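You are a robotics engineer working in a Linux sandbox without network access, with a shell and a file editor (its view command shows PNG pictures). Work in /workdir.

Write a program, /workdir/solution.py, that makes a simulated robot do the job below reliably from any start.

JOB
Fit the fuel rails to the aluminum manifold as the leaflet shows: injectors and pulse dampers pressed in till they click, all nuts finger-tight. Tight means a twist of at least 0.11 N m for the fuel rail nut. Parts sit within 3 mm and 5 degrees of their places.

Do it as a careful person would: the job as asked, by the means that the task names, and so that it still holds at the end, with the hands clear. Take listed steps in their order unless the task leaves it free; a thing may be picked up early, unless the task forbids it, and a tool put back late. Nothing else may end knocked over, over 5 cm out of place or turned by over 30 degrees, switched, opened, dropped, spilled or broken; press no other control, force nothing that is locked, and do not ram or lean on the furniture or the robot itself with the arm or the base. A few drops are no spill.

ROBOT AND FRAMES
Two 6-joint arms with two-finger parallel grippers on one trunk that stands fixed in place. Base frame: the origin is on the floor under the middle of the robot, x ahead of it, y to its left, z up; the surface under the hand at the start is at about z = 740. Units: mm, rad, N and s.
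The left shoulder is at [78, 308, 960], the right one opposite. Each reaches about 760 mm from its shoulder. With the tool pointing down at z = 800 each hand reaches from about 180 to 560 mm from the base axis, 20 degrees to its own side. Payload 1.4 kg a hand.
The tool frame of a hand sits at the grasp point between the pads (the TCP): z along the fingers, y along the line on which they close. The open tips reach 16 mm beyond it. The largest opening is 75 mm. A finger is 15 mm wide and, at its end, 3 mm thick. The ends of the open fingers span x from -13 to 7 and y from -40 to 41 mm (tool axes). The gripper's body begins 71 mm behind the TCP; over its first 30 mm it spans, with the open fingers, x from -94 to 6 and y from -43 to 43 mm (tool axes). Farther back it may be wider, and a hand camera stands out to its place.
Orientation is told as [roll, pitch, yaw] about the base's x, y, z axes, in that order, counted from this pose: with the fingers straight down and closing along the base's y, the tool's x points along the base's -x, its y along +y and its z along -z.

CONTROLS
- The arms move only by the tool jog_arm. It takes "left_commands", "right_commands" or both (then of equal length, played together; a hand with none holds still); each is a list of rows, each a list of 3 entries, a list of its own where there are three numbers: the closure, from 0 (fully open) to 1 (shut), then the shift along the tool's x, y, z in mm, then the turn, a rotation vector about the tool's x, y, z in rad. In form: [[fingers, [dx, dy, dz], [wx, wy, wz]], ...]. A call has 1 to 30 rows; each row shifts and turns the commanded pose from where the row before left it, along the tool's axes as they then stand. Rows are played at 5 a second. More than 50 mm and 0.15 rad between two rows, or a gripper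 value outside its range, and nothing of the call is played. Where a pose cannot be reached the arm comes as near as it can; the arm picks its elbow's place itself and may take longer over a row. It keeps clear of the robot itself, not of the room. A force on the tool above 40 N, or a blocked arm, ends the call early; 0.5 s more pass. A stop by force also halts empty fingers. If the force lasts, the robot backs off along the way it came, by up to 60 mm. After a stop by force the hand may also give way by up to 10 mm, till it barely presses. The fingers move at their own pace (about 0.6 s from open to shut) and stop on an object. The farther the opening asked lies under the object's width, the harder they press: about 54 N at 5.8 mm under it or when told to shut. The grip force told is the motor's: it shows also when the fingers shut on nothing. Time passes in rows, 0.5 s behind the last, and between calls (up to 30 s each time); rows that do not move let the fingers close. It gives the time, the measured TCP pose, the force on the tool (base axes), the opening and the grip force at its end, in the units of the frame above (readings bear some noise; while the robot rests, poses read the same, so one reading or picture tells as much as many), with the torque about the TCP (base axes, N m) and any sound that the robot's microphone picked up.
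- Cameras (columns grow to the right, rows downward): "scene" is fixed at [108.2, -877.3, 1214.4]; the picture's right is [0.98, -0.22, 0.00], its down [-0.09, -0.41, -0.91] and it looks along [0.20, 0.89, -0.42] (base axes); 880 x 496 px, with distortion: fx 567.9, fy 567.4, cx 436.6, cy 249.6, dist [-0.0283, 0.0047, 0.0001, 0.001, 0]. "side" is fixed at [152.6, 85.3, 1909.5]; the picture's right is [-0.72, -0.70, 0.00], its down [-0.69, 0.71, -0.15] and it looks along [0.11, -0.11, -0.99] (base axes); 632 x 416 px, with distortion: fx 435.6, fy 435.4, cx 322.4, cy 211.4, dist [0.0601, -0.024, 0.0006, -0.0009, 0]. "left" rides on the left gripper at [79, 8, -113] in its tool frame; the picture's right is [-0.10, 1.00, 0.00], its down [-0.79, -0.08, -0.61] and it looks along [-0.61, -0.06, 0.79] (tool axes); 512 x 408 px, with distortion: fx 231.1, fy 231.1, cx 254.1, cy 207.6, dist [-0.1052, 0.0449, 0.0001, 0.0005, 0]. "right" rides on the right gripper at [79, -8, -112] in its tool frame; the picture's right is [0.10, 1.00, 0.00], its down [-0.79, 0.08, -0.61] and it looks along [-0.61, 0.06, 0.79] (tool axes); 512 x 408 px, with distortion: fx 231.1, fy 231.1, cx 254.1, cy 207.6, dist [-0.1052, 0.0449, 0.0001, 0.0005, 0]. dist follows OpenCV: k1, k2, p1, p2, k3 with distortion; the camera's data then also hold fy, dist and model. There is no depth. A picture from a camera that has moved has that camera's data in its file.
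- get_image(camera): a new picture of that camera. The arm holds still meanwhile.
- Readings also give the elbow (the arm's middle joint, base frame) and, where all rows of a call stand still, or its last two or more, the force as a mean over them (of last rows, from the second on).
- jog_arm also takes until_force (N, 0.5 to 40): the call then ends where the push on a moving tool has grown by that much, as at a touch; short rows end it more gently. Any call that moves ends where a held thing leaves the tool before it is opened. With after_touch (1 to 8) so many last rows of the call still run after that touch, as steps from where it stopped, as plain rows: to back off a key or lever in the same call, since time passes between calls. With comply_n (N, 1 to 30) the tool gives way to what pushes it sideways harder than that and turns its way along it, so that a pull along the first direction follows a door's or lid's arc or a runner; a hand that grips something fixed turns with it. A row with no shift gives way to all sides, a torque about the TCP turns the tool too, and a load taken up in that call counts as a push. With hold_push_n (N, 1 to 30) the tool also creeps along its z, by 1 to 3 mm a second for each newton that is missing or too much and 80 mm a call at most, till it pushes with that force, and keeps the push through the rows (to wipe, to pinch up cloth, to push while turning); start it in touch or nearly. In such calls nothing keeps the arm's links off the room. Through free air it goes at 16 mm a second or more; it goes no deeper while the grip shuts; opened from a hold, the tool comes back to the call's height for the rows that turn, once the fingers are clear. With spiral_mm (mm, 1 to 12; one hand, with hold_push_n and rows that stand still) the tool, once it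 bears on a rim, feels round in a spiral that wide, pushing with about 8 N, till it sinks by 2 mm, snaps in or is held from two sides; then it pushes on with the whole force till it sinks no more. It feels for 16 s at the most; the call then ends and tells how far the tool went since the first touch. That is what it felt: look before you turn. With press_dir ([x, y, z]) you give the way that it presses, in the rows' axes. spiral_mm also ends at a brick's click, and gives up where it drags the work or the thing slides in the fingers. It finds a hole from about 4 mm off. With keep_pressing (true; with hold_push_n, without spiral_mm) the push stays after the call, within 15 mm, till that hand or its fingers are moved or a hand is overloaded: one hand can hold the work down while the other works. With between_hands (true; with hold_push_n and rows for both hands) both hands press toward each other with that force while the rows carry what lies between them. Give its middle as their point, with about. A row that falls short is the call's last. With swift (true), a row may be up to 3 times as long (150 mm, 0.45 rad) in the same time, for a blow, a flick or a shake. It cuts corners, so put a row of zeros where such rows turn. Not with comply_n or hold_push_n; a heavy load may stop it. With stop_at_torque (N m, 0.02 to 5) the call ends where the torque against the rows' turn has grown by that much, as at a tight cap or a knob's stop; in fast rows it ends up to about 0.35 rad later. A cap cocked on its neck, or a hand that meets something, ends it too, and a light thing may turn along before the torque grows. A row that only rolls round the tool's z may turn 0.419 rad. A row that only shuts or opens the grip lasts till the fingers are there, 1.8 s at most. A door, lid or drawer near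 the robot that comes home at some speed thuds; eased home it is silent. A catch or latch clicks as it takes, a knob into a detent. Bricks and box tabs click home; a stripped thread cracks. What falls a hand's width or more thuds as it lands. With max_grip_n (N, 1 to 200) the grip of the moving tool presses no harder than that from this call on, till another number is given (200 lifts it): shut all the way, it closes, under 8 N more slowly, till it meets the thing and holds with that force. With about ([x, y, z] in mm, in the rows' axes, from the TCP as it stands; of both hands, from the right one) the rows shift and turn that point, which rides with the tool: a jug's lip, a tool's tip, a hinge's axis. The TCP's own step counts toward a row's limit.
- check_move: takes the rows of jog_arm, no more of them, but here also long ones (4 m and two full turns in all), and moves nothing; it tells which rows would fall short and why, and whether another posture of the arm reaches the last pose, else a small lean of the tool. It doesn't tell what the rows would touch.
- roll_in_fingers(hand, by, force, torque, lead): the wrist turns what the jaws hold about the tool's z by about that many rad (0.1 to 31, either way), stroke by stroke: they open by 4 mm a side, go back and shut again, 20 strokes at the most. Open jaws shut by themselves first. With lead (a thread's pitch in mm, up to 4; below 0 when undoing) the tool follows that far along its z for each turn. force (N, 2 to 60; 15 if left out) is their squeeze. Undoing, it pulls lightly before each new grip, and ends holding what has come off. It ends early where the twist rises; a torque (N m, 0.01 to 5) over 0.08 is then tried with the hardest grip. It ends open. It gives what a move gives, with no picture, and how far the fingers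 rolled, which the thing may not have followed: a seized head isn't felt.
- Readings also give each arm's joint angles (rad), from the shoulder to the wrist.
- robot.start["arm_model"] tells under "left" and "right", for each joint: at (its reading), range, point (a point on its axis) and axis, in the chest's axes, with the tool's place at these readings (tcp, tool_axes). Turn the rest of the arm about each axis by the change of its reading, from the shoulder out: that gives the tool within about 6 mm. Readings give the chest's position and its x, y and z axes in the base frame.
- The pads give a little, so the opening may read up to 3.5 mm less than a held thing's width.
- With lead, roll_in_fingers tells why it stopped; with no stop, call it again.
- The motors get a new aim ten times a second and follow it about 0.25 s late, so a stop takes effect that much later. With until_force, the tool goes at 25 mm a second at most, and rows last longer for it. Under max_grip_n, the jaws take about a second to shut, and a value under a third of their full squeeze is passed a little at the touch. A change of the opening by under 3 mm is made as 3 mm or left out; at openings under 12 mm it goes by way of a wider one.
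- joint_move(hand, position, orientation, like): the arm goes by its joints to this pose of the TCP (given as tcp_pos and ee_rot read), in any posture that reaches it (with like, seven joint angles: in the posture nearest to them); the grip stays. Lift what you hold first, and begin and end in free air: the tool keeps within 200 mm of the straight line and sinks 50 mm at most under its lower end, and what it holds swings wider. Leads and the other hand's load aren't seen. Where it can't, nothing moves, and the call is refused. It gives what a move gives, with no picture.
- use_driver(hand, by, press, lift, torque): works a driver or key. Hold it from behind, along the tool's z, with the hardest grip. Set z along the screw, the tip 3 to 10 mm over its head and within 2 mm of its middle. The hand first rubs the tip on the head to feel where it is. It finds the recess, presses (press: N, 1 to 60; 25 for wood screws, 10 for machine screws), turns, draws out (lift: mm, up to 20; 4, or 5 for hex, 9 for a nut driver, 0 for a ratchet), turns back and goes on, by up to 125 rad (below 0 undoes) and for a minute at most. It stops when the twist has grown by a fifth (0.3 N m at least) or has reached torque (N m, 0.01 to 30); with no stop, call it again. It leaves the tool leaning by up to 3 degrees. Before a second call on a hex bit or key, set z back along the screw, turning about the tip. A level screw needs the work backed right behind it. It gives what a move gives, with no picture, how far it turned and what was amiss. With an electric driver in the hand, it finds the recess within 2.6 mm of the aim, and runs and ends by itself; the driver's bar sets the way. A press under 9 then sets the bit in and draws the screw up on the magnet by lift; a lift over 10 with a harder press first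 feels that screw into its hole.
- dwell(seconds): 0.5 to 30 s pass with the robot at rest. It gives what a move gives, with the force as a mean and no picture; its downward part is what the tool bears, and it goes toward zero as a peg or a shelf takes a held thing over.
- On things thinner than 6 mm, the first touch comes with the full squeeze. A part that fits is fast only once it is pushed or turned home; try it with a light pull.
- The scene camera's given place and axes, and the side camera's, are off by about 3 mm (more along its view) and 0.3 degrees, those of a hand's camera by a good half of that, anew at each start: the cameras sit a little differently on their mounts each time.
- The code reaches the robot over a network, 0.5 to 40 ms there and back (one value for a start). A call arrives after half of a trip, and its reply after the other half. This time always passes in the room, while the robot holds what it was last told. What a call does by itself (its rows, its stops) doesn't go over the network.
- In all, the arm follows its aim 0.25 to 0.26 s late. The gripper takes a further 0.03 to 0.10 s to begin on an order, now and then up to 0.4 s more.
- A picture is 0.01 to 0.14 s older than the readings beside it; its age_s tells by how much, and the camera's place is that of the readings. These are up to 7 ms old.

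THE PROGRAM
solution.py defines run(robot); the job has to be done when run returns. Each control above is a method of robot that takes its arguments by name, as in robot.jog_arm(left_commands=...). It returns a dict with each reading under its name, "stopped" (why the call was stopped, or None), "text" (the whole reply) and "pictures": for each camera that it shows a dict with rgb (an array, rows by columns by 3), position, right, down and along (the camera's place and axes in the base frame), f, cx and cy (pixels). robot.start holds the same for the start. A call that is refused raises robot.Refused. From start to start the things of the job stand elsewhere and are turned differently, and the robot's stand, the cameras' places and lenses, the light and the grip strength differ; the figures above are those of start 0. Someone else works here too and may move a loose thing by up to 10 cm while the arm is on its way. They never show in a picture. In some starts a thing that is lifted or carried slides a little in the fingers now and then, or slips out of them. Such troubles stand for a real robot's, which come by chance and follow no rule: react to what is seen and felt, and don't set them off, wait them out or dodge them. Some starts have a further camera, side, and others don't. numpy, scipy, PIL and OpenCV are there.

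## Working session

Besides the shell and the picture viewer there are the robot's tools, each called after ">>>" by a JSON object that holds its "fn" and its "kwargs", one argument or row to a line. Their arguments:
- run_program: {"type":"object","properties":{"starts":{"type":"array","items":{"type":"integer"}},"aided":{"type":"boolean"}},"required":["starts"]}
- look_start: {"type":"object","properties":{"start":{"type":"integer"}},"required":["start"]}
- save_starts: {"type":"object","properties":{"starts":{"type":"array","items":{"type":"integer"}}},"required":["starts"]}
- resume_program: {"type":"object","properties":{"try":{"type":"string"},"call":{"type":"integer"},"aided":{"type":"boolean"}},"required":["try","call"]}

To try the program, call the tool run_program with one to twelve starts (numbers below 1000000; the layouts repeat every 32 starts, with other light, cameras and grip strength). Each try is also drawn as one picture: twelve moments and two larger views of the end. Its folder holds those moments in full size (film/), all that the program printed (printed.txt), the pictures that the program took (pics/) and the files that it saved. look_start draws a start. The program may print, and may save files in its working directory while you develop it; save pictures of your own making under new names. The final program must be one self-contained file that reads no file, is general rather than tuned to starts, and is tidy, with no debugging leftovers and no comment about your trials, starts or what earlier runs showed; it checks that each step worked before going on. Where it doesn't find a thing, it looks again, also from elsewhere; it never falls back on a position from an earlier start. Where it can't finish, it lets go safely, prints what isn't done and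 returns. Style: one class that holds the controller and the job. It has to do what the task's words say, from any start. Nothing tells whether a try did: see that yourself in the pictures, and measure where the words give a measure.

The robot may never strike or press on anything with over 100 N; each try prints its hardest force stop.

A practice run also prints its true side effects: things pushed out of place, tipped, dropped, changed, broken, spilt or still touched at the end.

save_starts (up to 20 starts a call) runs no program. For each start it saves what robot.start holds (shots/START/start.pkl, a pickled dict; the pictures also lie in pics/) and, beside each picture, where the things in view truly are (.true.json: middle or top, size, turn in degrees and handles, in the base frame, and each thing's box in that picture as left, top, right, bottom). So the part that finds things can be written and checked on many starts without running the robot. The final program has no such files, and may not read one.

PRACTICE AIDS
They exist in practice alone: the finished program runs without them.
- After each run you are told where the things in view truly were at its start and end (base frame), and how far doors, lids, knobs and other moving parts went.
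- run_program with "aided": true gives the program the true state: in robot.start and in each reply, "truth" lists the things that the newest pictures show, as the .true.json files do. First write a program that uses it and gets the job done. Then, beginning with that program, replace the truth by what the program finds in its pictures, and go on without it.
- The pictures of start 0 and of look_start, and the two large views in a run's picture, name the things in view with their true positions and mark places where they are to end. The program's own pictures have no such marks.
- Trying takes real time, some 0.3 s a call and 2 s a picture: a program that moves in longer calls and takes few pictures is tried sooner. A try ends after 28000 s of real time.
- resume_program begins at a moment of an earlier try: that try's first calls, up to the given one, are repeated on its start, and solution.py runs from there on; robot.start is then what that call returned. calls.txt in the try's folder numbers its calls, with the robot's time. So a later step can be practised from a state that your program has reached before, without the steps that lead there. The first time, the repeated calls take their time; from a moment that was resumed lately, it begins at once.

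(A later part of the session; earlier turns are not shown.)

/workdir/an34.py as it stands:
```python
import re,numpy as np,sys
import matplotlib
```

```bash
cd /workdir && rm an34.py; sh() { echo "=== $1 @$2"; awk -v a=$2 -v b=$3 '$2 ~ /^#/ && $1>=a && $1<=b' runs/034_start$1/out.txt | grep -v "jog_arm None" | cut -c1-200; }; sh 0 793 836; sh 3 185 196; sh 6 200 275; sh 6 440 500; sh 12 235 275; sh 13 200 330; sh 13 505 530
```

```text
=== 0 @793
 795 #405 DONE nut
 795 #405 PLAN nut [4.89 4.92 4.94] l@[ 338 -121] t0 l0 w14.2 | l@seat[309  97] t0 l0 w14.2
 811 #409    confirm nut 0.59 0.59 [-1.72 -3.59  0.29]
 816 #413       settle 3 [-1.09 -0.65  0.79]
 816 #414 jog_arm stopped in row 1 (left hand): the force on the tool passed its limit at 40 N (the readings are from after the stop); the commanded pose is now the measured one >> stops so far: 1, th
 816 #415 joint_move None >> stops so far: 1, the hardest at 40 N
 817 #415 MISHAP fetch stopped in row 1 (left hand): the force on the tool passed its limit at 40 N (the readings are from after the stop); the commanded pose is now the measured one
 819 #417 PLAN nut [7.87 4.92 4.94] r@[ 319 -244] t0 l0 w14.2 | r@seat[309  97] t0 l0 w14.2
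 834 #421    confirm nut 0.0 0.0 [0. 0. 0.]
 834 #421 gone nut [ 319.49 -243.91  756.13]
 834 #421 MISHAP fetch the part isn't where it was
 836 #423 sweep right 13 12 12
=== 3 @185
 192 #88 MISHAP go out of reach
=== 6 @200
 211 #100 gone spacer [611.68 636.7  747.62]
 211 #100 PARTS 
 211 #100 CHECKPOINT 100 bearings
 211 #100 PLAN injector [16.62 10.54 10.68 10.57 16.67] l@[527 382] t91 l51 w29.8 | l@rack[326 257] t0 l40 w29.8 | l@rack[326 257] t0 l40 w28.9 | l@seat[464 -95] t0 l40 w28.9
 222 #102    drift [-0.5  -0.18 -0.93]
 222 #104    confirm injector 0.34 0.35 [-1.5   0.94 -0.96]
 225 #106       settle 1 [-0.83 -0.45 -0.79]
 226 #107    shut 29.0 29.8 [-0.66  0.85 -0.58]
 227 #109    grasp 7 0.05 56 [-0.4  -0.01 -0.22] [-0.22  0.52  0.24]
 227 #109 PLAN 6.2 l@rack[326 257] t0 l40 w30.4 | l@rack[326 257] t0 l40 w28.9 | l@seat[464 -95] t0 l40 w28.9
 227 #110 jog_arm stopped in row 1 (left hand): the held thing left the tool; the commanded pose is now the measured one >> stopped in row 1 (left hand): the held thing left the tool; the commanded po
 230 #111 MISHAP deliver stopped in row 1 (left hand): the held thing left the tool; the commanded pose is now the measured one
 232 #113 sweep left 13 11 13
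 232 #113 PLAN injector [16.62 10.68 10.57 16.67 10.61] l@[370 425] t91 l51 w29.8 | l@rack[326 257] t0 l40 w29.8 | l@rack[326 257] t0 l40 w28.9 | l@seat[464 -95] t0 l40 w28.9
 241 #115    confirm injector 0.38 0.42 [-1.81  0.58 -0.41]
 244 #117       settle 1 [ 0.79 -0.09 -0.31]
 245 #118    shut 29.0 29.8 [ 0.27 -0.14 -0.8 ]
 246 #120    grasp 7 0.41 72 [ 0.26 -0.46 -0.53] [-1.42  0.69  2.06]
 246 #120 PLAN 6.2 l@rack[326 257] t0 l41 w29.0 | l@rack[326 257] t0 l40 w28.9 | l@seat[464 -95] t0 l40 w28.9
 256 #123    anchor 0.75 30 [-0.23 -0.96  0.07 -0.    0.    0.09]
 256 #123    grasp 7 0.4 76 [-0.33  0.11  0.22] [ 0.34  0.84 -0.76]
 260 #126       settle 3 [ 1.33 -0.26  1.15]
 261 #127    feel [ 0.77  0.22 -3.84] [-5.4  0.4  3.5]
 262 #128       deeper [ 0.37  0.36 -5.14] [-0.8  1.8  4.1]
 263 #129    down [ 0.36  0.56  2.55  0.09  0.46 -0.01] [-1.2  0.4  5. ]
 266 #131 PLAN injector [16.63 10.68  3.7  16.68 10.61] l@[326 256] t0 l40 w28.9 | l@seat[464 -95] t0 l40 w28.9
 275 #133    confirm injector 0.53 0.54 [ 0.17 -1.63  0.53]
=== 6 @440
 440 #233    anchor 0.71 541 [-0.07 -0.15 -0.16 -0.04  0.03 -0.19]
 440 #233    grasp 7 0.54 126 [-0.64 -0.04  0.89] [-0.97  2.23 -0.57]
 444 #236       settle 3 [ 2.23 -0.03  2.36]
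 445 #237    feel [ 0.98  0.3  -6.13] [-5.3  4.2  0.4]
 446 #238    down [-0.19 -0.19  2.56  0.56  0.6  -0.01] [0.5 0.7 2.3]
 451 #242    anchor 0.82 581 [ 0.64  0.42  0.19  0.03  0.03 -0.04]
 451 #242    injector 0.58 [-0.01 -0.19  2.01 -0.13  0.17  6.44] [0.   0.48 0.88]
 451 #242 PRESS r@[333  -4] t0 l0 w28.9
 462 #245    anchor 0.76 573 [-0.38  0.54  0.12  0.09 -0.07 -0.05]
 466 #249       settle 3 [  5.8   -0.   -15.79]
 468 #250    shut 14.9 28.9 [  5.75   0.66 -15.79]
 468 #250 MISHAP press_injector the fingers didn't meet the part as they should
 475 #254    anchor 0.83 579 [-2.62  1.05 -0.26  0.1   0.18  0.17]
 475 #254    injector 0.63 [-0.13 -0.2   2.59 -0.05  0.23  9.95] [-0.04 -0.33  0.94]
 475 #254 PRESS l@[333  -4] t0 l0 w28.9
 485 #257    anchor 0.75 615 [-0.1  -0.74  0.03  0.08  0.02  0.01]
 490 #261       settle 3 [2.69 2.02 1.41]
 491 #262    shut 28.6 28.9 [ 2.99 -1.53  1.41]
 491 #262    yaw 9.6
 492 #263    yaw 0.3
 492 #263    yaw 0.3
 494 #264    press 8.0 1.3 [ 0.05  0.06 -1.09  0.07 -0.18 -0.12] [ 0.3 -0.9  4.5]
 495 #265    press 16.0 0.2 [ 0.13  0.84 -2.2   0.23 -0.18 -0.11] [ 1.1 -0.4 13.4]
 496 #266    press 24.0 -1.6 [-0.21  0.75 -4.02  0.35 -0.19 -0.27] [ 0.2 -1.2 22.5]
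 500 #269 DONE injector
 500 #269 PLAN nut [5.15] r@[ 329 -279] t0 l45 w14.2 | r@seat[489 -50] t0 l45 w14.2
=== 12 @235
 245 #111    confirm injector 0.38 0.39 [-0.78 -1.01 -0.07]
 251 #115       settle 3 [3.25 0.5  2.44]
 252 #116    shut 16.0 28.9 [3.09 2.67 0.36]
 252 #116 MISHAP fetch the fingers didn't meet the part as they should
 266 #122 PLAN injector [17.27 17.23 16.76 16.61 11.29] l@[380 260] t0 l24 w16.4 | l@rack[378 260] t0 l24 w16.4 | r@rack[378 260] t0 l45 w28.9 | r@seat[516 -91] t0 l45 w28.9
=== 13 @200
 212 #93    confirm injector 0.61 0.61 [ 1.82 -0.51 -0.12]
 217 #97       settle 3 [ -3.52   3.77 -10.27]
 218 #98    shut 0.0 29.8 [ -0.03  -0.62 -11.48]
 218 #98 MISHAP fetch the fingers didn't meet the part as they should
 226 #102 PLAN injector [16.74 16.68 16.69] l@[390 462] t91 l6 w29.8 | l@[322 534] t91 l6 w29.8 | l@[322 534] t91 l41 w29.8 | l@rack[390 365] t0 l50 w29.8 | l@rack[390 365] t0 l40 w28.9 | l@seat[471  
 236 #104    confirm injector 0.65 0.66 [ 1.77  0.21 -0.22]
 241 #108       settle 3 [-2.26 -0.67 -1.44]
 242 #109    shut 29.3 29.8 [-2.23  0.81 -1.41]
 243 #111    grasp 0 0.67 165 [-0.09 -0.3   0.1 ] [ 0.72 -0.64  1.36]
 243 #111 PLAN 12.3 l@[322 534] t91 l5 w29.3 | l@[322 534] t91 l41 w29.8 | l@rack[390 365] t0 l50 w29.8 | l@rack[390 365] t0 l40 w28.9 | l@seat[471  42] t0 l40 w28.9
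 254 #114    grasp 7 0.42 166 [0.01 0.15 0.27] [-0.34  0.58 -0.4 ]
 255 #115    down [-0.64 -0.52  0.79 -0.14  0.12 -0.11] [-0.2  0.1  4.8]
 258 #117 PLAN injector [16.73 10.63 16.68] l@[322 534] t91 l41 w29.8 | l@rack[390 365] t0 l50 w29.8 | l@rack[390 365] t0 l40 w28.9 | l@seat[471  42] t0 l40 w28.9
 272 #120    confirm injector 0.45 0.49 [-2.69  0.01  0.2 ]
 276 #123       settle 2 [-0.05  0.37  0.68]
 277 #124    shut 28.9 29.8 [ 0.33 -0.26  0.66]
 278 #126    grasp 7 0.45 96 [ 0.48 -0.45  0.03] [-2.26  1.96  0.86]
 278 #126 PLAN 6.2 l@rack[332 365] t0 l52 w28.9 | l@rack[332 365] t0 l40 w28.9 | l@seat[471  42] t0 l40 w28.9
 288 #129    anchor 0.6 118 [-0.83  7.11  0.12 -0.01  0.02  1.78]
 288 #129 MISHAP deliver the place for the part has moved
 288 #129 PLAN 6.2 l@rack[331 370] t0 l52 w28.9 | l@rack[331 370] t0 l40 w28.9 | l@seat[471  42] t0 l40 w28.9
 290 #131    anchor 0.57 115 [-0.1  -0.14  0.42 -0.02  0.02  0.05]
 290 #131    grasp 7 0.51 93 [-0.09 -0.3   0.07] [-0.99 -1.27  0.79]
 294 #134       settle 3 [-0.24 -1.93  1.6 ]
 295 #135    feel [ 0.81 -0.44 -5.79] [-1.2  1.5  2.8]
 296 #136    down [ 0.52  0.2   0.88  0.27  0.12 -0.06] [-2.8 -1.   4.2]
 299 #138 PLAN injector [16.74  3.71 16.69] l@[330 370] t0 l40 w28.9 | l@seat[471  42] t0 l40 w28.9
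 310 #140    confirm injector 0.15 0.19 [ 1.3  -2.16  0.04]
 310 #140 MISHAP fetch the part isn't where it was
 310 #140 PLAN injector [16.74 16.69  6.9 ] l@[332 368] t0 l24 w16.4 | l@seat[471  42] t0 l24 w16.4
 319 #142    confirm injector 0.49 0.52 [1.28 1.43 0.38]
 325 #146       settle 3 [-2.06 -1.05 -1.09]
 326 #147    shut 15.6 16.4 [-2.49  0.6  -0.09]
 328 #149    grasp 7 0.55 126 [-0.68 -0.15  0.06] [ 0.79 -4.16 -0.02]
 328 #149 PLAN 1.8 l@seat[471  42] t0 l28 w16.0
=== 13 @505
 510 #245 PLAN nut [5.14 5.13 5.14] r@[ 374 -219] t0 l45 w14.2 | r@seat[495  87] t0 l45 w14.2
 520 #248    confirm nut 0.65 0.67 [0.07 1.05 0.15]
 523 #250       settle 1 [0.45 0.47 0.09]
 524 #251    shut 0.0 14.2 [ 0.48  0.3  -0.34]
 524 #251 MISHAP fetch the fingers didn't meet the part as they should
```

```bash
cd /workdir && cat src/f_plan.py; sed -n 120,199p src/b_arm.py
```

```text
# ---------------------------------------------------------------------------
# Planning: the cheapest chain of grasps and set-downs that takes a part to its seat
# ---------------------------------------------------------------------------

STAND_OFF = 30.0  # how far back along the fingers the hand comes from
HOVER = 12.0     # how high a part hangs over the mouth of its place


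def site(T, depth=0.0, toll=0.0, anchor=None, shunned=(), width=None):
    """A pose in which a part can be taken or left, with the width across which it is best held there.

    Shunned lists the arms and tool poses that failed there.
    """
    return Record(pose=T, depth=depth, toll=toll, anchor=anchor, shunned=shunned, width=width)


def strain(arm, angles):
    """The demerit of postures near a joint's limit or with the elbow nearly straight."""
    return 1.5 * np.exp(-np.maximum(slack(arm, angles), 0) / 0.06) + 2 * np.maximum(-0.6 - angles[..., 2], 0)


def approach_poses(tools, depth):
    """For each grasping tool pose: itself, the stand-off behind it, and two on its way up."""
    rises = np.zeros((2, len(tools), 4, 4))
    rises[..., 2, 3] = np.multiply.outer([0.5, 1.0], depth + HOVER + 4)
    return np.stack([tools, tools @ shift(0, 0, -STAND_OFF), *(tools + rises)])


def joined(*tables):
    """Records of arrays, end to end."""
    return Record(**{name: np.concatenate([getattr(table, name) for table in tables]) for name in vars(tables[0])})


def picked(table, rows):
    return Record(**{name: column[rows] for name, column in vars(table).items()})


def makeshift_grasps(arms, part, depth, scene, random, count=40000):
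    """Grasps drawn at random that reach a part in an awkward place, the best first."""
    kind, draw = part.kind, random.uniform
    long = int(kind.name != "rail") * 2
    low, high = kind.shape.corners[:, long].min(), kind.shape.corners[:, long].max()
    lines = spin(long, draw(-np.pi, np.pi, count))
    lines[:, :3, 3] = 22.7 * Z if kind.name == "rail" else 0
    lines[:, long, 3] = draw(low + 2, high - 2, count)
    if kind.name != "rail" and abs(part.pose[2, 2]) < 0.9:
        lines[::5] = shift(0, 0, (low + high) / 2) @ spin(0, np.pi / 2)
    bites = np.tile(np.eye(4), (count, 1, 1))
    bites[:, 0, 3], bites[:, 2, 3] = draw(-4, 5, count), np.minimum(draw(-13, -3, count), draw(-13, 3, count))
    tools = lines @ spin(1, draw(-np.pi, np.pi, count)) @ FINGERS_DOWN @ bites
    axes = part.pose[2, :3] @ tools[:, :3, :3]
    tools = tools[(axes[:, 2] < -0.38) & (np.abs(axes[:, 1]) < 0.7)]
    found = []
    for arm in arms:
        able = tools[slack(arm, readings_for(arm, part.pose @ tools, sag=False)) > 0]
        grasps = pinches(kind.pinched, able[:1500], kind.give)
        grasps.plays = np.minimum(draw(4.5, 11, len(grasps.plays)), WIDEST - grasps.widths)
        angles = readings_for(arm, approach_poses(part.pose @ grasps.tools, np.full(len(grasps.plays), depth)))
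        able = (slack(arm, angles) > 0).all(0)
        grasps, angles = picked(grasps, able), angles[:, able]
        if able.any():
            gap = room_for(arm, angles, scene, grasps.widths + grasps.plays, horizon=8).min(0)
            grasps.demerits += 1 + 12 / grasps.plays + 3 * (part.pose[2, :3] @ grasps.tools[:, :3, :3])[:, 1] ** 2
            cost = grasps.demerits + crowding(gap) + strain(arm, angles).max(0)
            found.append(picked(grasps, np.argsort(cost)[:min(np.isfinite(cost).sum(), 25)]))
    return found


def crowding(gap, least=0.3):
    """The demerit of a narrow gap."""
    return np.where(gap > least, 1.5 * np.exp(-np.maximum(gap, -9) / 2), np.inf)


def possible_holds(arms, kind, sites, grasps, free):
    """All ways of holding the part at each site that an arm can reach with the hand above the bench.

    The fingers close nearly level, but for the grasps that are marked as free.
    """
    poses = (np.array([s.pose for s in sites])[:, None] @ kind.twins).reshape(-1, 4, 4)
    ups = poses[:, 2, :3]
    slope = 0.78 if kind.name == "rail" else 0.02 if kind.round else 0.3
    slope = np.where(np.isin(np.arange(len(poses)) // len(kind.twins), (0, 1)), max(slope, 0.14), slope)
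    rows, grasp = np.nonzero((ups @ grasps[:, :3, 2].T < -0.38)
                             & (np.abs(ups @ grasps[:, :3, 1].T) < np.maximum(slope[:, None], 0.7 * free)))
    tools = poses[rows] @ grasps[grasp]
    edge = HAND_BALLS[np.abs(HAND_BALLS[:, 0] + 20) > 10]
    above = (tools[:, 2, ::2] @ edge[:, :3:2].T - edge[:, 3]).min(1) + tools[:, 2, 3] > BENCH + 0.5
    rows, grasp, tools = rows[above], grasp[above], tools[above]
    found = []
    for index, arm in enumerate(arms):
        angles = readings_for(arm, tools, sag=False)
        able = slack(arm, angles) > 0
        found.append((rows[able], grasp[able], np.full(able.sum(), index), strain(arm, angles[able]), angles[able, 2]))
    rows, grasp, arm, cost, elbow = map(np.concatenate, zip(*found))
    return Record(poses=poses, rows=rows, site=rows // len(kind.twins), grasp=grasp, arm=arm, cost=cost, elbow=elbow)


def plan_moves(arms, kind, sites, scene, more=(), held=None):
    """The cheapest way from sites[0] to sites[1], as a cost and a list of holds that take and leave in turn.

    More grasps than the usual may be given. With held, an arm's index, the way begins in that hand, in the last grasp.
    """
    table = joined(kind.grasps, *more)
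    grasps, widths, demerits = table.tools, table.widths, table.demerits
    h = possible_holds(arms, kind, sites, grasps, np.arange(len(grasps)) >= len(kind.grasps.tools))
    hold, depth = h.grasp * len(arms) + h.arm, np.array([s.depth for s in sites])[h.site]
    cost = h.cost + 1.5 + demerits[h.grasp] + np.array([s.toll for s in sites])[h.site] / 2
    if sites[1].width:
        cost += 4.0 * (h.site == 1) * (np.abs(widths[h.grasp] - sites[1].width) > 0.4)
    cost += (h.site == 1) * (16.0 if kind.name in ("nut", "damper") else 8.0) * np.maximum(-0.55 - h.elbow, 0)
    for index in (0, 1):
        for arm, tool in sites[index].shunned:
            rows = np.flatnonzero((h.site == index) & (h.arm == (arm is arms[1])))
            unlike = (((h.poses[h.rows[rows]] @ grasps[h.grasp[rows]] - tool)[:, :3] * [1, 1, 1, 0.02]) ** 2).sum((1, 2))
            cost[rows] += 3.0 * np.exp(-unlike / 0.3)
    present, held = (None, False) if held is None else ((len(grasps) - 1) * len(arms) + held, True)
    if held:
        cost[(h.site == 0) | ((h.grasp == len(grasps) - 1) & (hold != present))] = np.inf
    checked = np.isinf(cost)

    def distances(source, allowed, first_hold=None):
        to_site, to_hold = np.full(len(sites), np.inf), np.full(len(grasps) * len(arms), np.inf)
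        if first_hold is None:
            to_site[source] = 0
        else:
            to_hold[first_hold] = 0
        for _ in range(5):
            np.minimum.at(to_hold, hold, np.where(allowed, to_site[h.site] + cost, np.inf))
            np.minimum.at(to_site, h.site, to_hold[hold] + cost)
        return to_site, to_hold

    while True:
        (out_site, out_hold), (back_site, back_hold) = distances(0, h.site != 1, present), distances(1, h.site != 0)
        if np.isinf(out_site[1]):
            return np.inf, []
        taking, leaving = cost + back_hold[hold], cost + back_site[h.site]
        chain = [] if held else [np.argmin(np.where(h.site == 0, taking, np.inf))]
        while len(chain) < 1 or len(chain) % 2 != held or h.site[chain[-1]] != 1:
            if len(chain) % 2 != held:
                chain.append(np.argmin(np.where(hold == (hold[chain[-1]] if chain else present), leaving, np.inf)))
            else:
                chain.append(np.argmin(np.where(h.site == h.site[chain[-1]], taking, np.inf)))
        if checked[chain].all():
            return out_site[1], [Record(arm=arms[h.arm[k]], site=sites[h.site[k]], pose=h.poses[h.rows[k]],
                                        grasp=grasps[h.grasp[k]], width=widths[h.grasp[k]],
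                                        play=table.plays[h.grasp[k]]) for k in chain]
        through = np.where(checked, np.inf, np.minimum(out_site[h.site] + taking, out_hold[hold] + leaving))
        batch = np.union1d(np.argsort(through)[:120], chain)
        batch = batch[~checked[batch]]
        checked[batch] = True
        for index, arm in enumerate(arms):
            rows = batch[h.arm[batch] == index]
            angles = readings_for(arm, approach_poses(h.poses[h.rows[rows]] @ grasps[h.grasp[rows]], depth[rows]))
            able = (slack(arm, angles) > 0).all(0)
            cost[rows[~able]] = np.inf
            rows, angles = rows[able], angles[:, able]
            if len(rows):
                gap = room_for(arm, angles, scene, (widths + table.plays)[h.grasp[rows]], horizon=8).min(0)
                cost[rows] += crowding(gap, np.where(hold[rows] == present, -1.5, 0.3)) + 0.3 * strain(arm, angles[1:]).max(0)
                middle = apply(sites[0].pose, kind.shape.middle)
                sights = (true_frames(arm, angles[1])[:, 6] @ arm.mount)[:, :3, 3] - middle
                hidden = cast(middle, unit(sights), scene)[0] < np.linalg.norm(sights, axis=1)
                cost[rows] += 6.0 * hidden * (h.site[rows] == 0)

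def readings_for(arm, T, sag=True):
    """The readings at which the tool truly has these poses."""
    angles = backward(arm.side, inverse(true_base(arm, arm.errors)) @ T) - arm.errors[6:12]
    return angles - arm.errors[12:18] * weight_torques(arm.side, angles) if sag else angles


def usual_mount(side):
    right, along = unit([-0.0975 * side, 0.9952, 0]), unit([-0.6091, -0.0597 * side, 0.7909])
    down = unit(np.cross(along, right))
    return pose(np.array([right, down, np.cross(right, down)]).T, (78.96, 7.67 * side, -112.27))


def tool_at(point, yaw=0.0, lean=0.0, roll=0.0):
    """A tool pose that leans its fingers out along a heading and is rolled about them."""
    return shift(point) @ spin(2, yaw) @ spin(1, -np.asarray(lean)) @ spin(2, roll) @ FINGERS_DOWN


# A finger's sections from its tip back: z, front x, back x and thickness, in the tool's axes.
FINGER = np.array([(14.7, 6.6, -5.0, 2.8), (-4, 7.1, -20.0, 5.3), (-22, 7.7, -31.6, 10.2),
                   (-44, 8.3, -52.0, 18.9), (-58, 8.7, -76.0, 21.0), (-71, 9.1, -90.0, 20.0)])
PALM = body([slab("robot", 51, 43, -92, -68, place=shift(-39, 0, 0)), rod("robot", 29, -200, -90, shift(-44, 0, 0))], 8)
FINGER_SHAPES = [body([solid("robot", [(x, side * y, z) for z, *xs, thick in pair for x in xs for y in (0, thick)])
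                       for pair in zip(FINGER, FINGER[1:])]) for side in (-1, 1)]


def hand_scene(T, opening):
    return [(PALM, T)] + [(shape, T @ shift(0, side * opening / 2, 0)) for side, shape in zip((-1, 1), FINGER_SHAPES)]


def finger_balls():
    """Balls (x, y, z, radius) that fill the finger on the +y side, from its face outward."""
    balls = []
    for z in (13.3, 9, 4, -2, -9, -17, -27, -39, -52, -64):
        front, back, thick = (np.interp(-z, -FINGER[:, 0], FINGER[:, k]) for k in (1, 2, 3))
        count = int((front - back - thick) / (thick + 1.5)) + 2
        balls += [(x, thick / 2, z, thick / 2) for x in np.linspace(back + 0.6 * thick, front - thick / 2, count)]
    return np.array(balls + [(x, 1.5, 14.6, 1.5) for x in (-5, 5)] + [(-84, 10, -63, 11)])


FINGER_BALLS = finger_balls()
HAND_BALLS = np.vstack([FINGER_BALLS * [1, -1, 1, 1], FINGER_BALLS,
                        [(x, y, -80, 15) for x in np.linspace(-79, 0, 4) for y in np.linspace(-31, 31, 4)],
                        [(-44, 0, z, 33) for z in (-110, -140, -170)],
                        [(x, x / 10, -128 + x / 9, 10) for x in (0, 20, 40, 60)], [(83, 8, -119, 20)]])
BALL_TRAVEL = np.sign(HAND_BALLS[:, 1]) * (np.arange(len(HAND_BALLS)) < 2 * len(FINGER_BALLS)) / 2
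LINK_BALLS = [(1, (0, 0, z), 45) for z in (150, 210, 264)] + [
    (2, (x, 0, 60), 40) for x in (20, 75, 130, 185, 245)] + [(3, (0, 0, -40), 42), (3, (0, 0, -74), 42)]
LINK_SHAPES = [(1, body([rod("robot", 45, -30, 300, sides=8)], 99)),
               (2, body([rod("robot", 42, -30, 285, shift(0, 0, 55) @ turn(Y * np.pi / 2), 8)], 99)),
               (3, body([rod("robot", 45, -110, 30, sides=8)], 99)),
               (6, body([slab("robot", 52, 20, -145, -98, place=shift(52, 0, 0))], 99))]
TRUNK = body([slab("robot", 121, 432, 794, 857, place=shift(42, 0, 0)), rod("robot", 40, 857, 1900, shift(-53, 0, 0), 8),
              *[rod("robot", 48, 857, 990, shift(60, y, 0), 12) for y in (-300, 300)]], 99)


def arm_balls(side, chain, opening, load=np.zeros((0, 4))):
    """Centres and radii of the balls of an arm and its load, for any array of postures.

    The radii hold a margin that grows with the distance from the fingertips.
    """
    hand = (HAND_BALLS[:, :3] + np.multiply.outer(np.multiply.outer(opening, BALL_TRAVEL), Y)) * [1, side, 1]
    axes, origin = np.swapaxes(chain[..., 6, :3, :3], -1, -2), chain[..., 6, None, :3, 3]
    centres = [hand @ axes + origin, load[:, :3] @ axes + origin]
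    centres += [(chain[..., link, :3, :] @ np.r_[place, 1])[..., None, :] for link, place, _ in LINK_BALLS]
    margin = 0.045 * np.maximum(np.linalg.norm(HAND_BALLS[:, :3], axis=1) - 15, 0)
    return np.concatenate(centres, -2), np.r_[HAND_BALLS[:, 3] + margin, load[:, 3], [r for _, _, r in LINK_BALLS]]


def room_for(arm, angles, scene, opening, load=np.zeros((0, 4)), horizon=30.0):
    """The least clearance of an arm from a scene, from the bench and from the trunk, in each of these postures."""
    centres, radii = arm_balls(arm.side, true_frames(arm, angles), opening, load)
    gaps = centres[..., 2] - BENCH - radii
    for group in (radii < 12, radii >= 12):
        points = centres[..., group, :]
        gap = clearance(points.reshape(-1, 3), scene, horizon + radii[group].max()).reshape(points.shape[:-1])
        gaps[..., group] = np.minimum(gaps[..., group], gap - radii[group])
    told = arm_balls(arm.side, frames(arm.side, angles), opening, load)[0]
    guard = clearance(told.reshape(-1, 3), [(TRUNK, np.eye(4))], 90).reshape(gaps.shape) - radii - TRUNK_GUARD
    return np.minimum(np.minimum(gaps, guard).min(-1), horizon)
```

```bash
cd /workdir && cat src/d_parts.py; cat spy.py; cat mm.py
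```

```text
# ---------------------------------------------------------------------------
# The things of the job, each with its z axis up as it is fitted and its origin at its foot
# ---------------------------------------------------------------------------

PLATE_FOOT, PLATE_TOP, BOSS_TOP, PORT_TOP, POST_TOP, STUD_TOP = 1.8, 9.8, 31.4, 55.7, 62.0, 110.9
BORES = [(x, y) for x in (66, -66) for y in (-90, 0, 90)]
STUDS = [(x, y) for x in (90, -90) for y in (-45, 45)]
ALONG_X = turn(Y * np.pi / 2)


def mark(radius, height, x=0.0, y=0.0):
    """The dark mouth of a round hole."""
    return rod("hole", radius, height - 0.1, height + 0.05, shift(x, y, 0))


def manifold_shape():
    solids = [slab("alloy", 84, 146, PLATE_FOOT, PLATE_TOP, 14), slab("alloy", 42, 128, PORT_TOP - 7, PORT_TOP, 14)]
    for x, y in BORES:
        port = shift(20 * np.sign(x), y, 0)
        solids += [slab("alloy", 18.5, 32, PLATE_TOP, PORT_TOP - 7, 10, port),
                   slab("hole", 14.7, 27.8, PORT_TOP - 0.1, PORT_TOP + 0.05, 9.6, port),
                   rod("alloy", 12.8, PLATE_TOP, BOSS_TOP, shift(x, y, 0)), mark(7.3, BOSS_TOP, x, y)]
    for x, y in STUDS:
        at = shift(x, y, 0)
        solids += [rod("alloy", 15, PLATE_FOOT, PLATE_TOP, at), lathe("alloy", [(PLATE_TOP, 12), (21.8, 8.9)], at),
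                   rod("alloy", 8.9, PLATE_TOP, POST_TOP, at), rod("black", 3.4, POST_TOP, STUD_TOP - 13.7, at),
                   lathe("black", [(STUD_TOP - 13.7, 3.72), (STUD_TOP - 1.5, 3.72), (STUD_TOP, 2.2)], at),
                   mark(4.13, PLATE_TOP, 66 * np.sign(x), 132 * np.sign(y))]
    return body(solids, 3)


MANIFOLD = manifold_shape()
LEAFLET_LEAN = 0.53
LEAFLET = body([slab("paper", 0.5, 210, 0, 297, place=shift(0, 0, 9) @ turn(LEAFLET_LEAN * Y))], 6)


def wedge(half_width):
    """The room that the leaflet and its stand take, from the foot of its face back."""
    return body([solid("paper", [(x, y, z) for y in (-half_width, half_width)
                                 for x, z in ((-6, 0), (148, 268), (170, 268), (170, 0))])], 999)


def injector_shape():
    plug = [(x, y, z) for x in (6, 20.7) for y in (-6.1, 6.1) for z in (37, 48.6)]
    return body([lathe("black", [(0, 3.7), (3.2, 5.8), (14.4, 5.8)]),
                 lathe("seal", [(6.4, 5.8), (7.2, 6.9), (9.1, 6.9), (9.9, 5.8)]),
                 rod("steel", 9.3, 14.4, 17.2), rod("steel", 8.2, 17.2, 25.4),
                 lathe("teal", [(25.4, 8.2), (48.5, 8.2), (49.5, 7.2)]), rod("teal", 5.2, 49.5, 56),
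                 lathe("black", [(55.9, 6.0), (56.8, 6.9), (58.8, 6.9), (59.7, 6.0)]),
                 lathe("teal", [(59.7, 6.4), (62, 6.4), (64, 4.5)]), solid("teal", plug)], 1.5)


def spacer_shape():
    return body([lathe("black", [(0, 7.1), (0.6, 7.6), (36.4, 7.6), (37, 7.1)]),
                 mark(4.2, 37), rod("hole", 4.2, -0.05, 0.1)], 1.5)


def rail_shape():
    axis = shift(0, 0, 22.7) @ ALONG_X
    solids = [rod("red", 8.25, -107.7, 132.2, axis), rod("red", 8.6, 28, 41.8, shift(118, 0, 0)),
              rod("steel", 3.0, -128.5, -107.7, axis, 12)]
    solids += [lathe("red", [(0, 9.2), (1.2, 10.1), (14, 10.1), (17, 7)], shift(x, 0, 0)) for x in (-90, 0, 90)]
    for x in (-45, 45):
        eye, root = rod("red", 10.8, 28.3, 30.9, shift(x, -24, 0)), slab("red", 10.8, 1, 28.3, 30.9, 0, shift(x, -2, 0))
        solids += [solid("red", np.vstack([eye.corners, root.corners])), mark(4.4, 30.9, x, -24)]
    return body(solids, 2.5)


def nut_shape(sides=6, radius=7.55):
    return body([lathe("brass", [(0, 8.1), (1.3, 8.1), (3.2, 6.5)]),
                 lathe("brass", [(1, radius), (10, radius), (10.8, radius - 0.8)], sides=sides),
                 mark(3.3, 10.8), rod("hole", 3.3, -0.05, 0.1)], 1.0)


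ROUND_NUT = nut_shape(24, 7.1)


def damper_shape():
    return body([lathe("brass", [(0, 3), (1.3, 4.1), (9.9, 4.1)]),
                 lathe("brass", [(9.9, 12.7), (11.2, 15), (17.5, 15.2), (23.9, 14.8), (27, 12.2)])], 1.5)


PLAY = 9.0  # how much wider than the part the fingers usually stand as they come and go


def inside_pad(points):
    """How far inside the outline of a finger's face these points lie, in the tool's axes."""
    x, z = points[..., 0], points[..., 2]
    return np.minimum.reduce([FINGER[0, 0] - z, FINGER[0, 1] - x, z + 60,
                              0.8 * (x - np.interp(-z, -FINGER[:, 0], FINGER[:, 2]))])


def pinches(shape, tools, give=0.45):
    """Of these tool poses in a part's axes, those that pinch it well: centred on it, with their widths and demerits."""
    found, surface = [], shape.points[shape.paints != PAINT["hole"]]
    for T in tools:
        points = apply(inverse(T), surface)
        depth = inside_pad(points)
        if depth.max() < 2.4 or points[np.abs(points[:, 1]) < 45, 2].min() < -55:
            continue
        faces, contacts = [], []
        for way in (-1, 1):
            out = way * points[:, 1]
            faces.append(out[depth > -1.2].max())
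            contacts.append(np.flatnonzero((depth > 0) & (out > faces[-1] - give)))
        if min(map(len, contacts)) < 1:
            continue
        spots = [points[rows][:, ::2] for rows in contacts]
        lengths = [np.hypot(*np.ptp(s, axis=0)) for s in spots]
        hold = min(depth[rows].max() for rows in contacts)
        askew = np.maximum(spots[0].min(0), spots[1].min(0)) - np.minimum(spots[0].max(0), spots[1].max(0))
        if hold > 2.4 and askew.max() < 0.3 and sum(faces) < 66:
            found.append((T @ shift(0, (faces[1] - faces[0]) / 2, 0), sum(faces),
                          14 / hold ** 2 + 4 / (min(lengths) + 2) + 0.002 * np.hypot(*spots[0].mean(0) - [0, 6]) ** 2))
    tools, widths, demerits = zip(*found) if found else (np.zeros((0, 4, 4)), (), ())
    return Record(tools=np.array(tools), widths=np.array(widths), demerits=np.array(demerits),
                  plays=np.full(len(widths), PLAY))


def grasps_of(shape, lines, leans, give=0.45):
    """The usual grasps. Each line is a frame whose y is a way to close through its origin; the tool leans about it."""
    bites = (-2, 0, 2), (0, 0, 7), (1, 0, 11)
    return pinches(shape, [line @ spin(1, lean) @ FINGERS_DOWN @ shift(np.negative(bite))
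                           for line, lean, bite in itertools.product(lines, np.radians(leans), bites)], give)


def kind_of(name, shape, paint, rests, area, lines, leans, balls, twins=(np.eye(4),), pinched=None, give=0.45):
    """A kind of part. Rests are the ways in its own axes that may point up as it lies; twins leave it alike."""
    painted, pinched = body([s for s in shape.solids if s.paint == PAINT[paint]], 99), pinched or shape
    points = np.random.default_rng(0).uniform(painted.corners.min(0), painted.corners.max(0), (6000, 3))
    depth = clearance(points, [(painted, np.eye(4))])
    return Record(name=name, shape=shape, paint=paint, area=area, round=len(twins) > 1, twins=np.array(twins),
                  rests=unit(np.array(rests)[:, :3]), tolls=np.array(rests)[:, 3], balls=np.array(balls, float),
                  spots=points[(depth < -0.5) & (depth > -2)][:90], pinched=pinched, give=give,
                  grasps=grasps_of(pinched, lines, leans, give))


SPINS = spin(2, np.radians(np.arange(0, 360, 15)))
LEANS = sorted({way * lean for lean in (0, 12, 24, 33, 40, 45, 50, 57, 66, 78, 90) for way in (-1, 1)})
ALL_ROUND = sorted({half + lean for lean in LEANS for half in (0, 180)} - {270})


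def part_kinds():
    tube = [shift(x, 0, 22.7) @ spin(0, np.radians(tilt)) @ half for x in (-68, -20, 0, 20, 68)
            for tilt in range(-48, 49, 8) for half in SPINS[::12]]
    return {kind.name: kind for kind in [
        kind_of("injector", injector_shape(), "teal", [(-0.16, 1, -0.02, 0), (-0.16, -1, -0.02, 0)], 550,
                [shift(0, 0, z) @ T for z in (30, 42.8) for T in SPINS], LEANS,
                [(0, 0, z, 8) for z in range(8, 60, 8)] + [(14, 0, 43, 8)]),
        kind_of("spacer", spacer_shape(), "black", [(0, 0, 1, 0), (1, 0, 0, 5)], 300,
                [shift(0, 0, z) for z in (18.5, 28)], LEANS, [(0, 0, z, 7.6) for z in (7.6, 15, 22, 29.4)],
                [*SPINS, *(turn(np.pi * X, 18.5 * Z) @ SPINS)]),
        kind_of("rail", rail_shape(), "red", [(0, 0, 1, 0)], 3000, tube, (-40, -28, -14, 0, 14, 28, 40),
                [(x, 0, 22.7, 9) for x in range(-122, 130, 13)] + [(x, 0, 10, 10) for x in (-90, 0, 90)]
                + [(x, -26, 29.6, 9) for x in (-45, 45)] + [(118, 0, 34, 9)]),
        kind_of("nut", nut_shape(), "brass", [(0, 0, 1, 0), (0, 0, -1, 0), (1, 0, 0.14, 2)], 150,
                [shift(0, 0, z) for z in (3.5, 7.3, 9.5)], ALL_ROUND, [(0, 0, 5.4, 8)], SPINS, ROUND_NUT, 1.1),
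        kind_of("damper", damper_shape(), "brass", [(0, 0, 1, 2), (0, 0, -1, 0), (1, 0, 0, 3)], 600,
                [shift(0, 0, 17.5)], ALL_ROUND, [(0, 0, 17, 15), (0, 0, 4, 4)], SPINS)]}


def turning_grasp(lean):
    """A grasp on a nut's flats from above, with the fingertips just over its flange."""
    T = spin(1, lean) @ FINGERS_DOWN
    rim = apply(T, [(x, 0, z) for z, x in (*FINGER[2::-1, :2], *FINGER[:3, ::2])])
    low = rim[:, 2].argmin()
    level = rim[low, 2] + 5
    sides = [np.interp(level, edge[:, 2], edge[:, 0]) for edge in (rim[low::-1], rim[low:])]
    return shift(-np.clip(np.mean(sides), rim[low, 0] - 5, rim[low, 0] + 5), 0, 2.4 - rim[low, 2]) @ T


TURNING_GRASPS = [turning_grasp(lean) for lean in np.radians(np.arange(-54, 55, 6))]


def board(half_x, half_y, height, usual, holes):
    """A wooden tray with its holes (x, y, radius), and its usual place beside the manifold."""
    shape = body([slab("wood", half_x, half_y, 0, height, 4), *[mark(r, height, x, y) for x, y, r in holes]], 3)
    return Record(shape=shape, half=np.array([half_x, half_y]), height=height, usual=usual, holes=np.array(holes))


RACK = board(89, 70, 22.4, (-16, 292), [(x, y, 7.6) for x in (-58, 0, 58) for y in (-31, 31)])
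TRAY = board(95, 97.5, 16, (-16, -300), [(x, y, 8.7) for x in (62, 7.5) for y in (60.5, 8)]
             + [(x, -54, 5.5) for x in (65.5, 1.5)])
COLLAR = 14.4
ACROSS_PLUG = 28.9
RAIL_FOOT = POST_TOP + 37 - 28.3
TAB_TOP = RAIL_FOOT + 30.9
PITCH = 1.25


def seats():
    """Where each part belongs, in the manifold's axes, and how far it has to be lowered into its place."""
    rails = [shift(66, 0, RAIL_FOOT) @ spin(2, np.pi / 2), shift(-66, 0, RAIL_FOOT) @ spin(2, -np.pi / 2)]
    places = {"injector": ([shift(x, y, BOSS_TOP - COLLAR) @ spin(2, -np.pi / 2) for x, y in BORES], COLLAR),
              "spacer": ([shift(x, y, POST_TOP) for x, y in STUDS], STUD_TOP - POST_TOP),
              "rail": (rails, 12.0),
              "nut": ([shift(x, y, STUD_TOP - 1.3) for x, y in STUDS], 1.3),
              "damper": ([T @ shift(118, 0, 41.8 - 9.9) for T in rails], 9.9)}
    return {name: [Record(place=T, depth=depth, part=None, done=False, shunned=[]) for T in poses]
            for name, (poses, depth) in places.items()}
from dev import *
import core,os,traceback,re
cv2.setNumThreads(1)
STD=re.compile(r'^(clock|left_|right_|chest|left joints allow|right joints allow)|joints allow a turn')
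END=[time.time()+900]
class Spy:
    def __init__(s,robot,calls=0): s.robot=robot;s.start=robot.start;s.Refused=robot.Refused;s.calls=calls;s.truth=robot.start.get('truth')
    def __getattr__(s,name):
        def f(**k):
            s.calls+=1
            if time.time()>END[0]: raise KeyboardInterrupt
            try: r=getattr(s.robot,name)(**k)
            except s.Refused as e: core.log('REFUSED',name,e);raise
            if r.get('truth'): s.truth=r['truth']
            t=' / '.join(l for l in r['text'].split('\n') if l.strip() and not STD.search(l))
            if name!='get_image' and t: core.log(name,r['stopped'],'>>',t[:420])
            return r
        return f
class P(pickle.Pickler):
    def persistent_id(s,o): return s.ids.get(id(o))
def consts(j): return {**{'kind'+n:k for n,k in j.kinds.items()},'RACK':RACK,'TRAY':TRAY}
def checkpoint(j,tag=''):
    with open(f'state{j.robot.calls}.pkl','wb') as f:
        p=P(f);p.ids={id(o):n for n,o in consts(j).items()};p.dump({k:v for k,v in vars(j).items() if k not in('robot','kinds','reply')})
    core.log('CHECKPOINT',j.robot.calls,tag)
def restore(robot,run,call,cls=None):
    j=(cls or Job).__new__(cls or Job);j.kinds=part_kinds();u=pickle.Unpickler(open(f'/workdir/runs/{run}/state{call}.pkl','rb'));u.persistent_load=consts(j).get
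    vars(j).update(u.load());j.reply={'clock':0};core.JOB[0]=j
    if robot is not None: j.robot=Spy(robot,call);j.reply=robot.start
    return j
def start_no(): return int(re.findall(r'start(\d+)',os.getcwd())[-1])
class Dbg(list):
    "saves each fit as a small picture instead of keeping it"
    def append(s,item):
        v,k,f=item;os.makedirs('fits',exist_ok=True);n=len(os.listdir('fits'))
        big=k.name in('anchor','rail');box=(0,0,512,300) if big else around(v,apply(f.pose,k.shape.middle),60)
        im=draw(v,[(k.shape,f.pose)],f=1.5 if big else 3,box=box) if not big else draw(v,[(k.shape,f.pose)],f=2,box=box)
        cv2.imwrite(f'fits/{v.number}_{n}_{k.name}.png',im[...,::-1])
def truth(j,name,cam='scene'):
    j.robot.get_image(camera=cam)
    return [t for t in j.robot.truth if name in t['name']]
import sys,glob,os
from dev import *
# mm.py RUN start:call[:k] ... -> v/a.png montage of fits
ims=[];L=[];cols=5;size=300
for a in sys.argv[2:]:
    if '=' in a: exec(a);continue
    s,n,*k=a.split(':')
    for p in sorted(glob.glob(f'runs/{sys.argv[1]}_start{s}/fits/{n}_*{k[0] if k else ""}*')):
        im=cv2.imread(p)[...,::-1];f=size/im.shape[0];ims.append(cv2.resize(im,None,fx=f,fy=f,interpolation=cv2.INTER_AREA));L.append(s+':'+p.split('/')[-1][:-4])
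mont(ims,min(cols,len(ims)),'a',L)
```

```bash
cd /workdir && cat m.py; python3 m.py 034_start6 245 254 257 && cp v/a.png v/b.png; python3 mm.py 034 cols=4 size=300 13:93 12:111 13:248 0:409 6:242 6:245 13:140 6:104
```

```text
import sys,glob
from dev import *
# m.py run n1 n2 ... : views ; f<n> : fits ; p<n>: pics
r=sys.argv[1];ims=[];L=[]
box=(130,40,390,280);f=2;cols=3
for a in sys.argv[2:]:
    if '=' in a: exec(a);continue
    if a[0]=='f':
        for p in sorted(glob.glob(f'runs/{r}/fits/{a[1:]}_*')): ims.append(cv2.imread(p)[...,::-1]);L.append(p.split('/')[-1][:-4])
    else: ims.append(zoom(u8(view_at(r,int(a))),*box,f));L.append(a)
if os.path.exists('v/a.png'): os.remove('v/a.png')
mont(ims,min(cols,len(ims)),'a',L)
```

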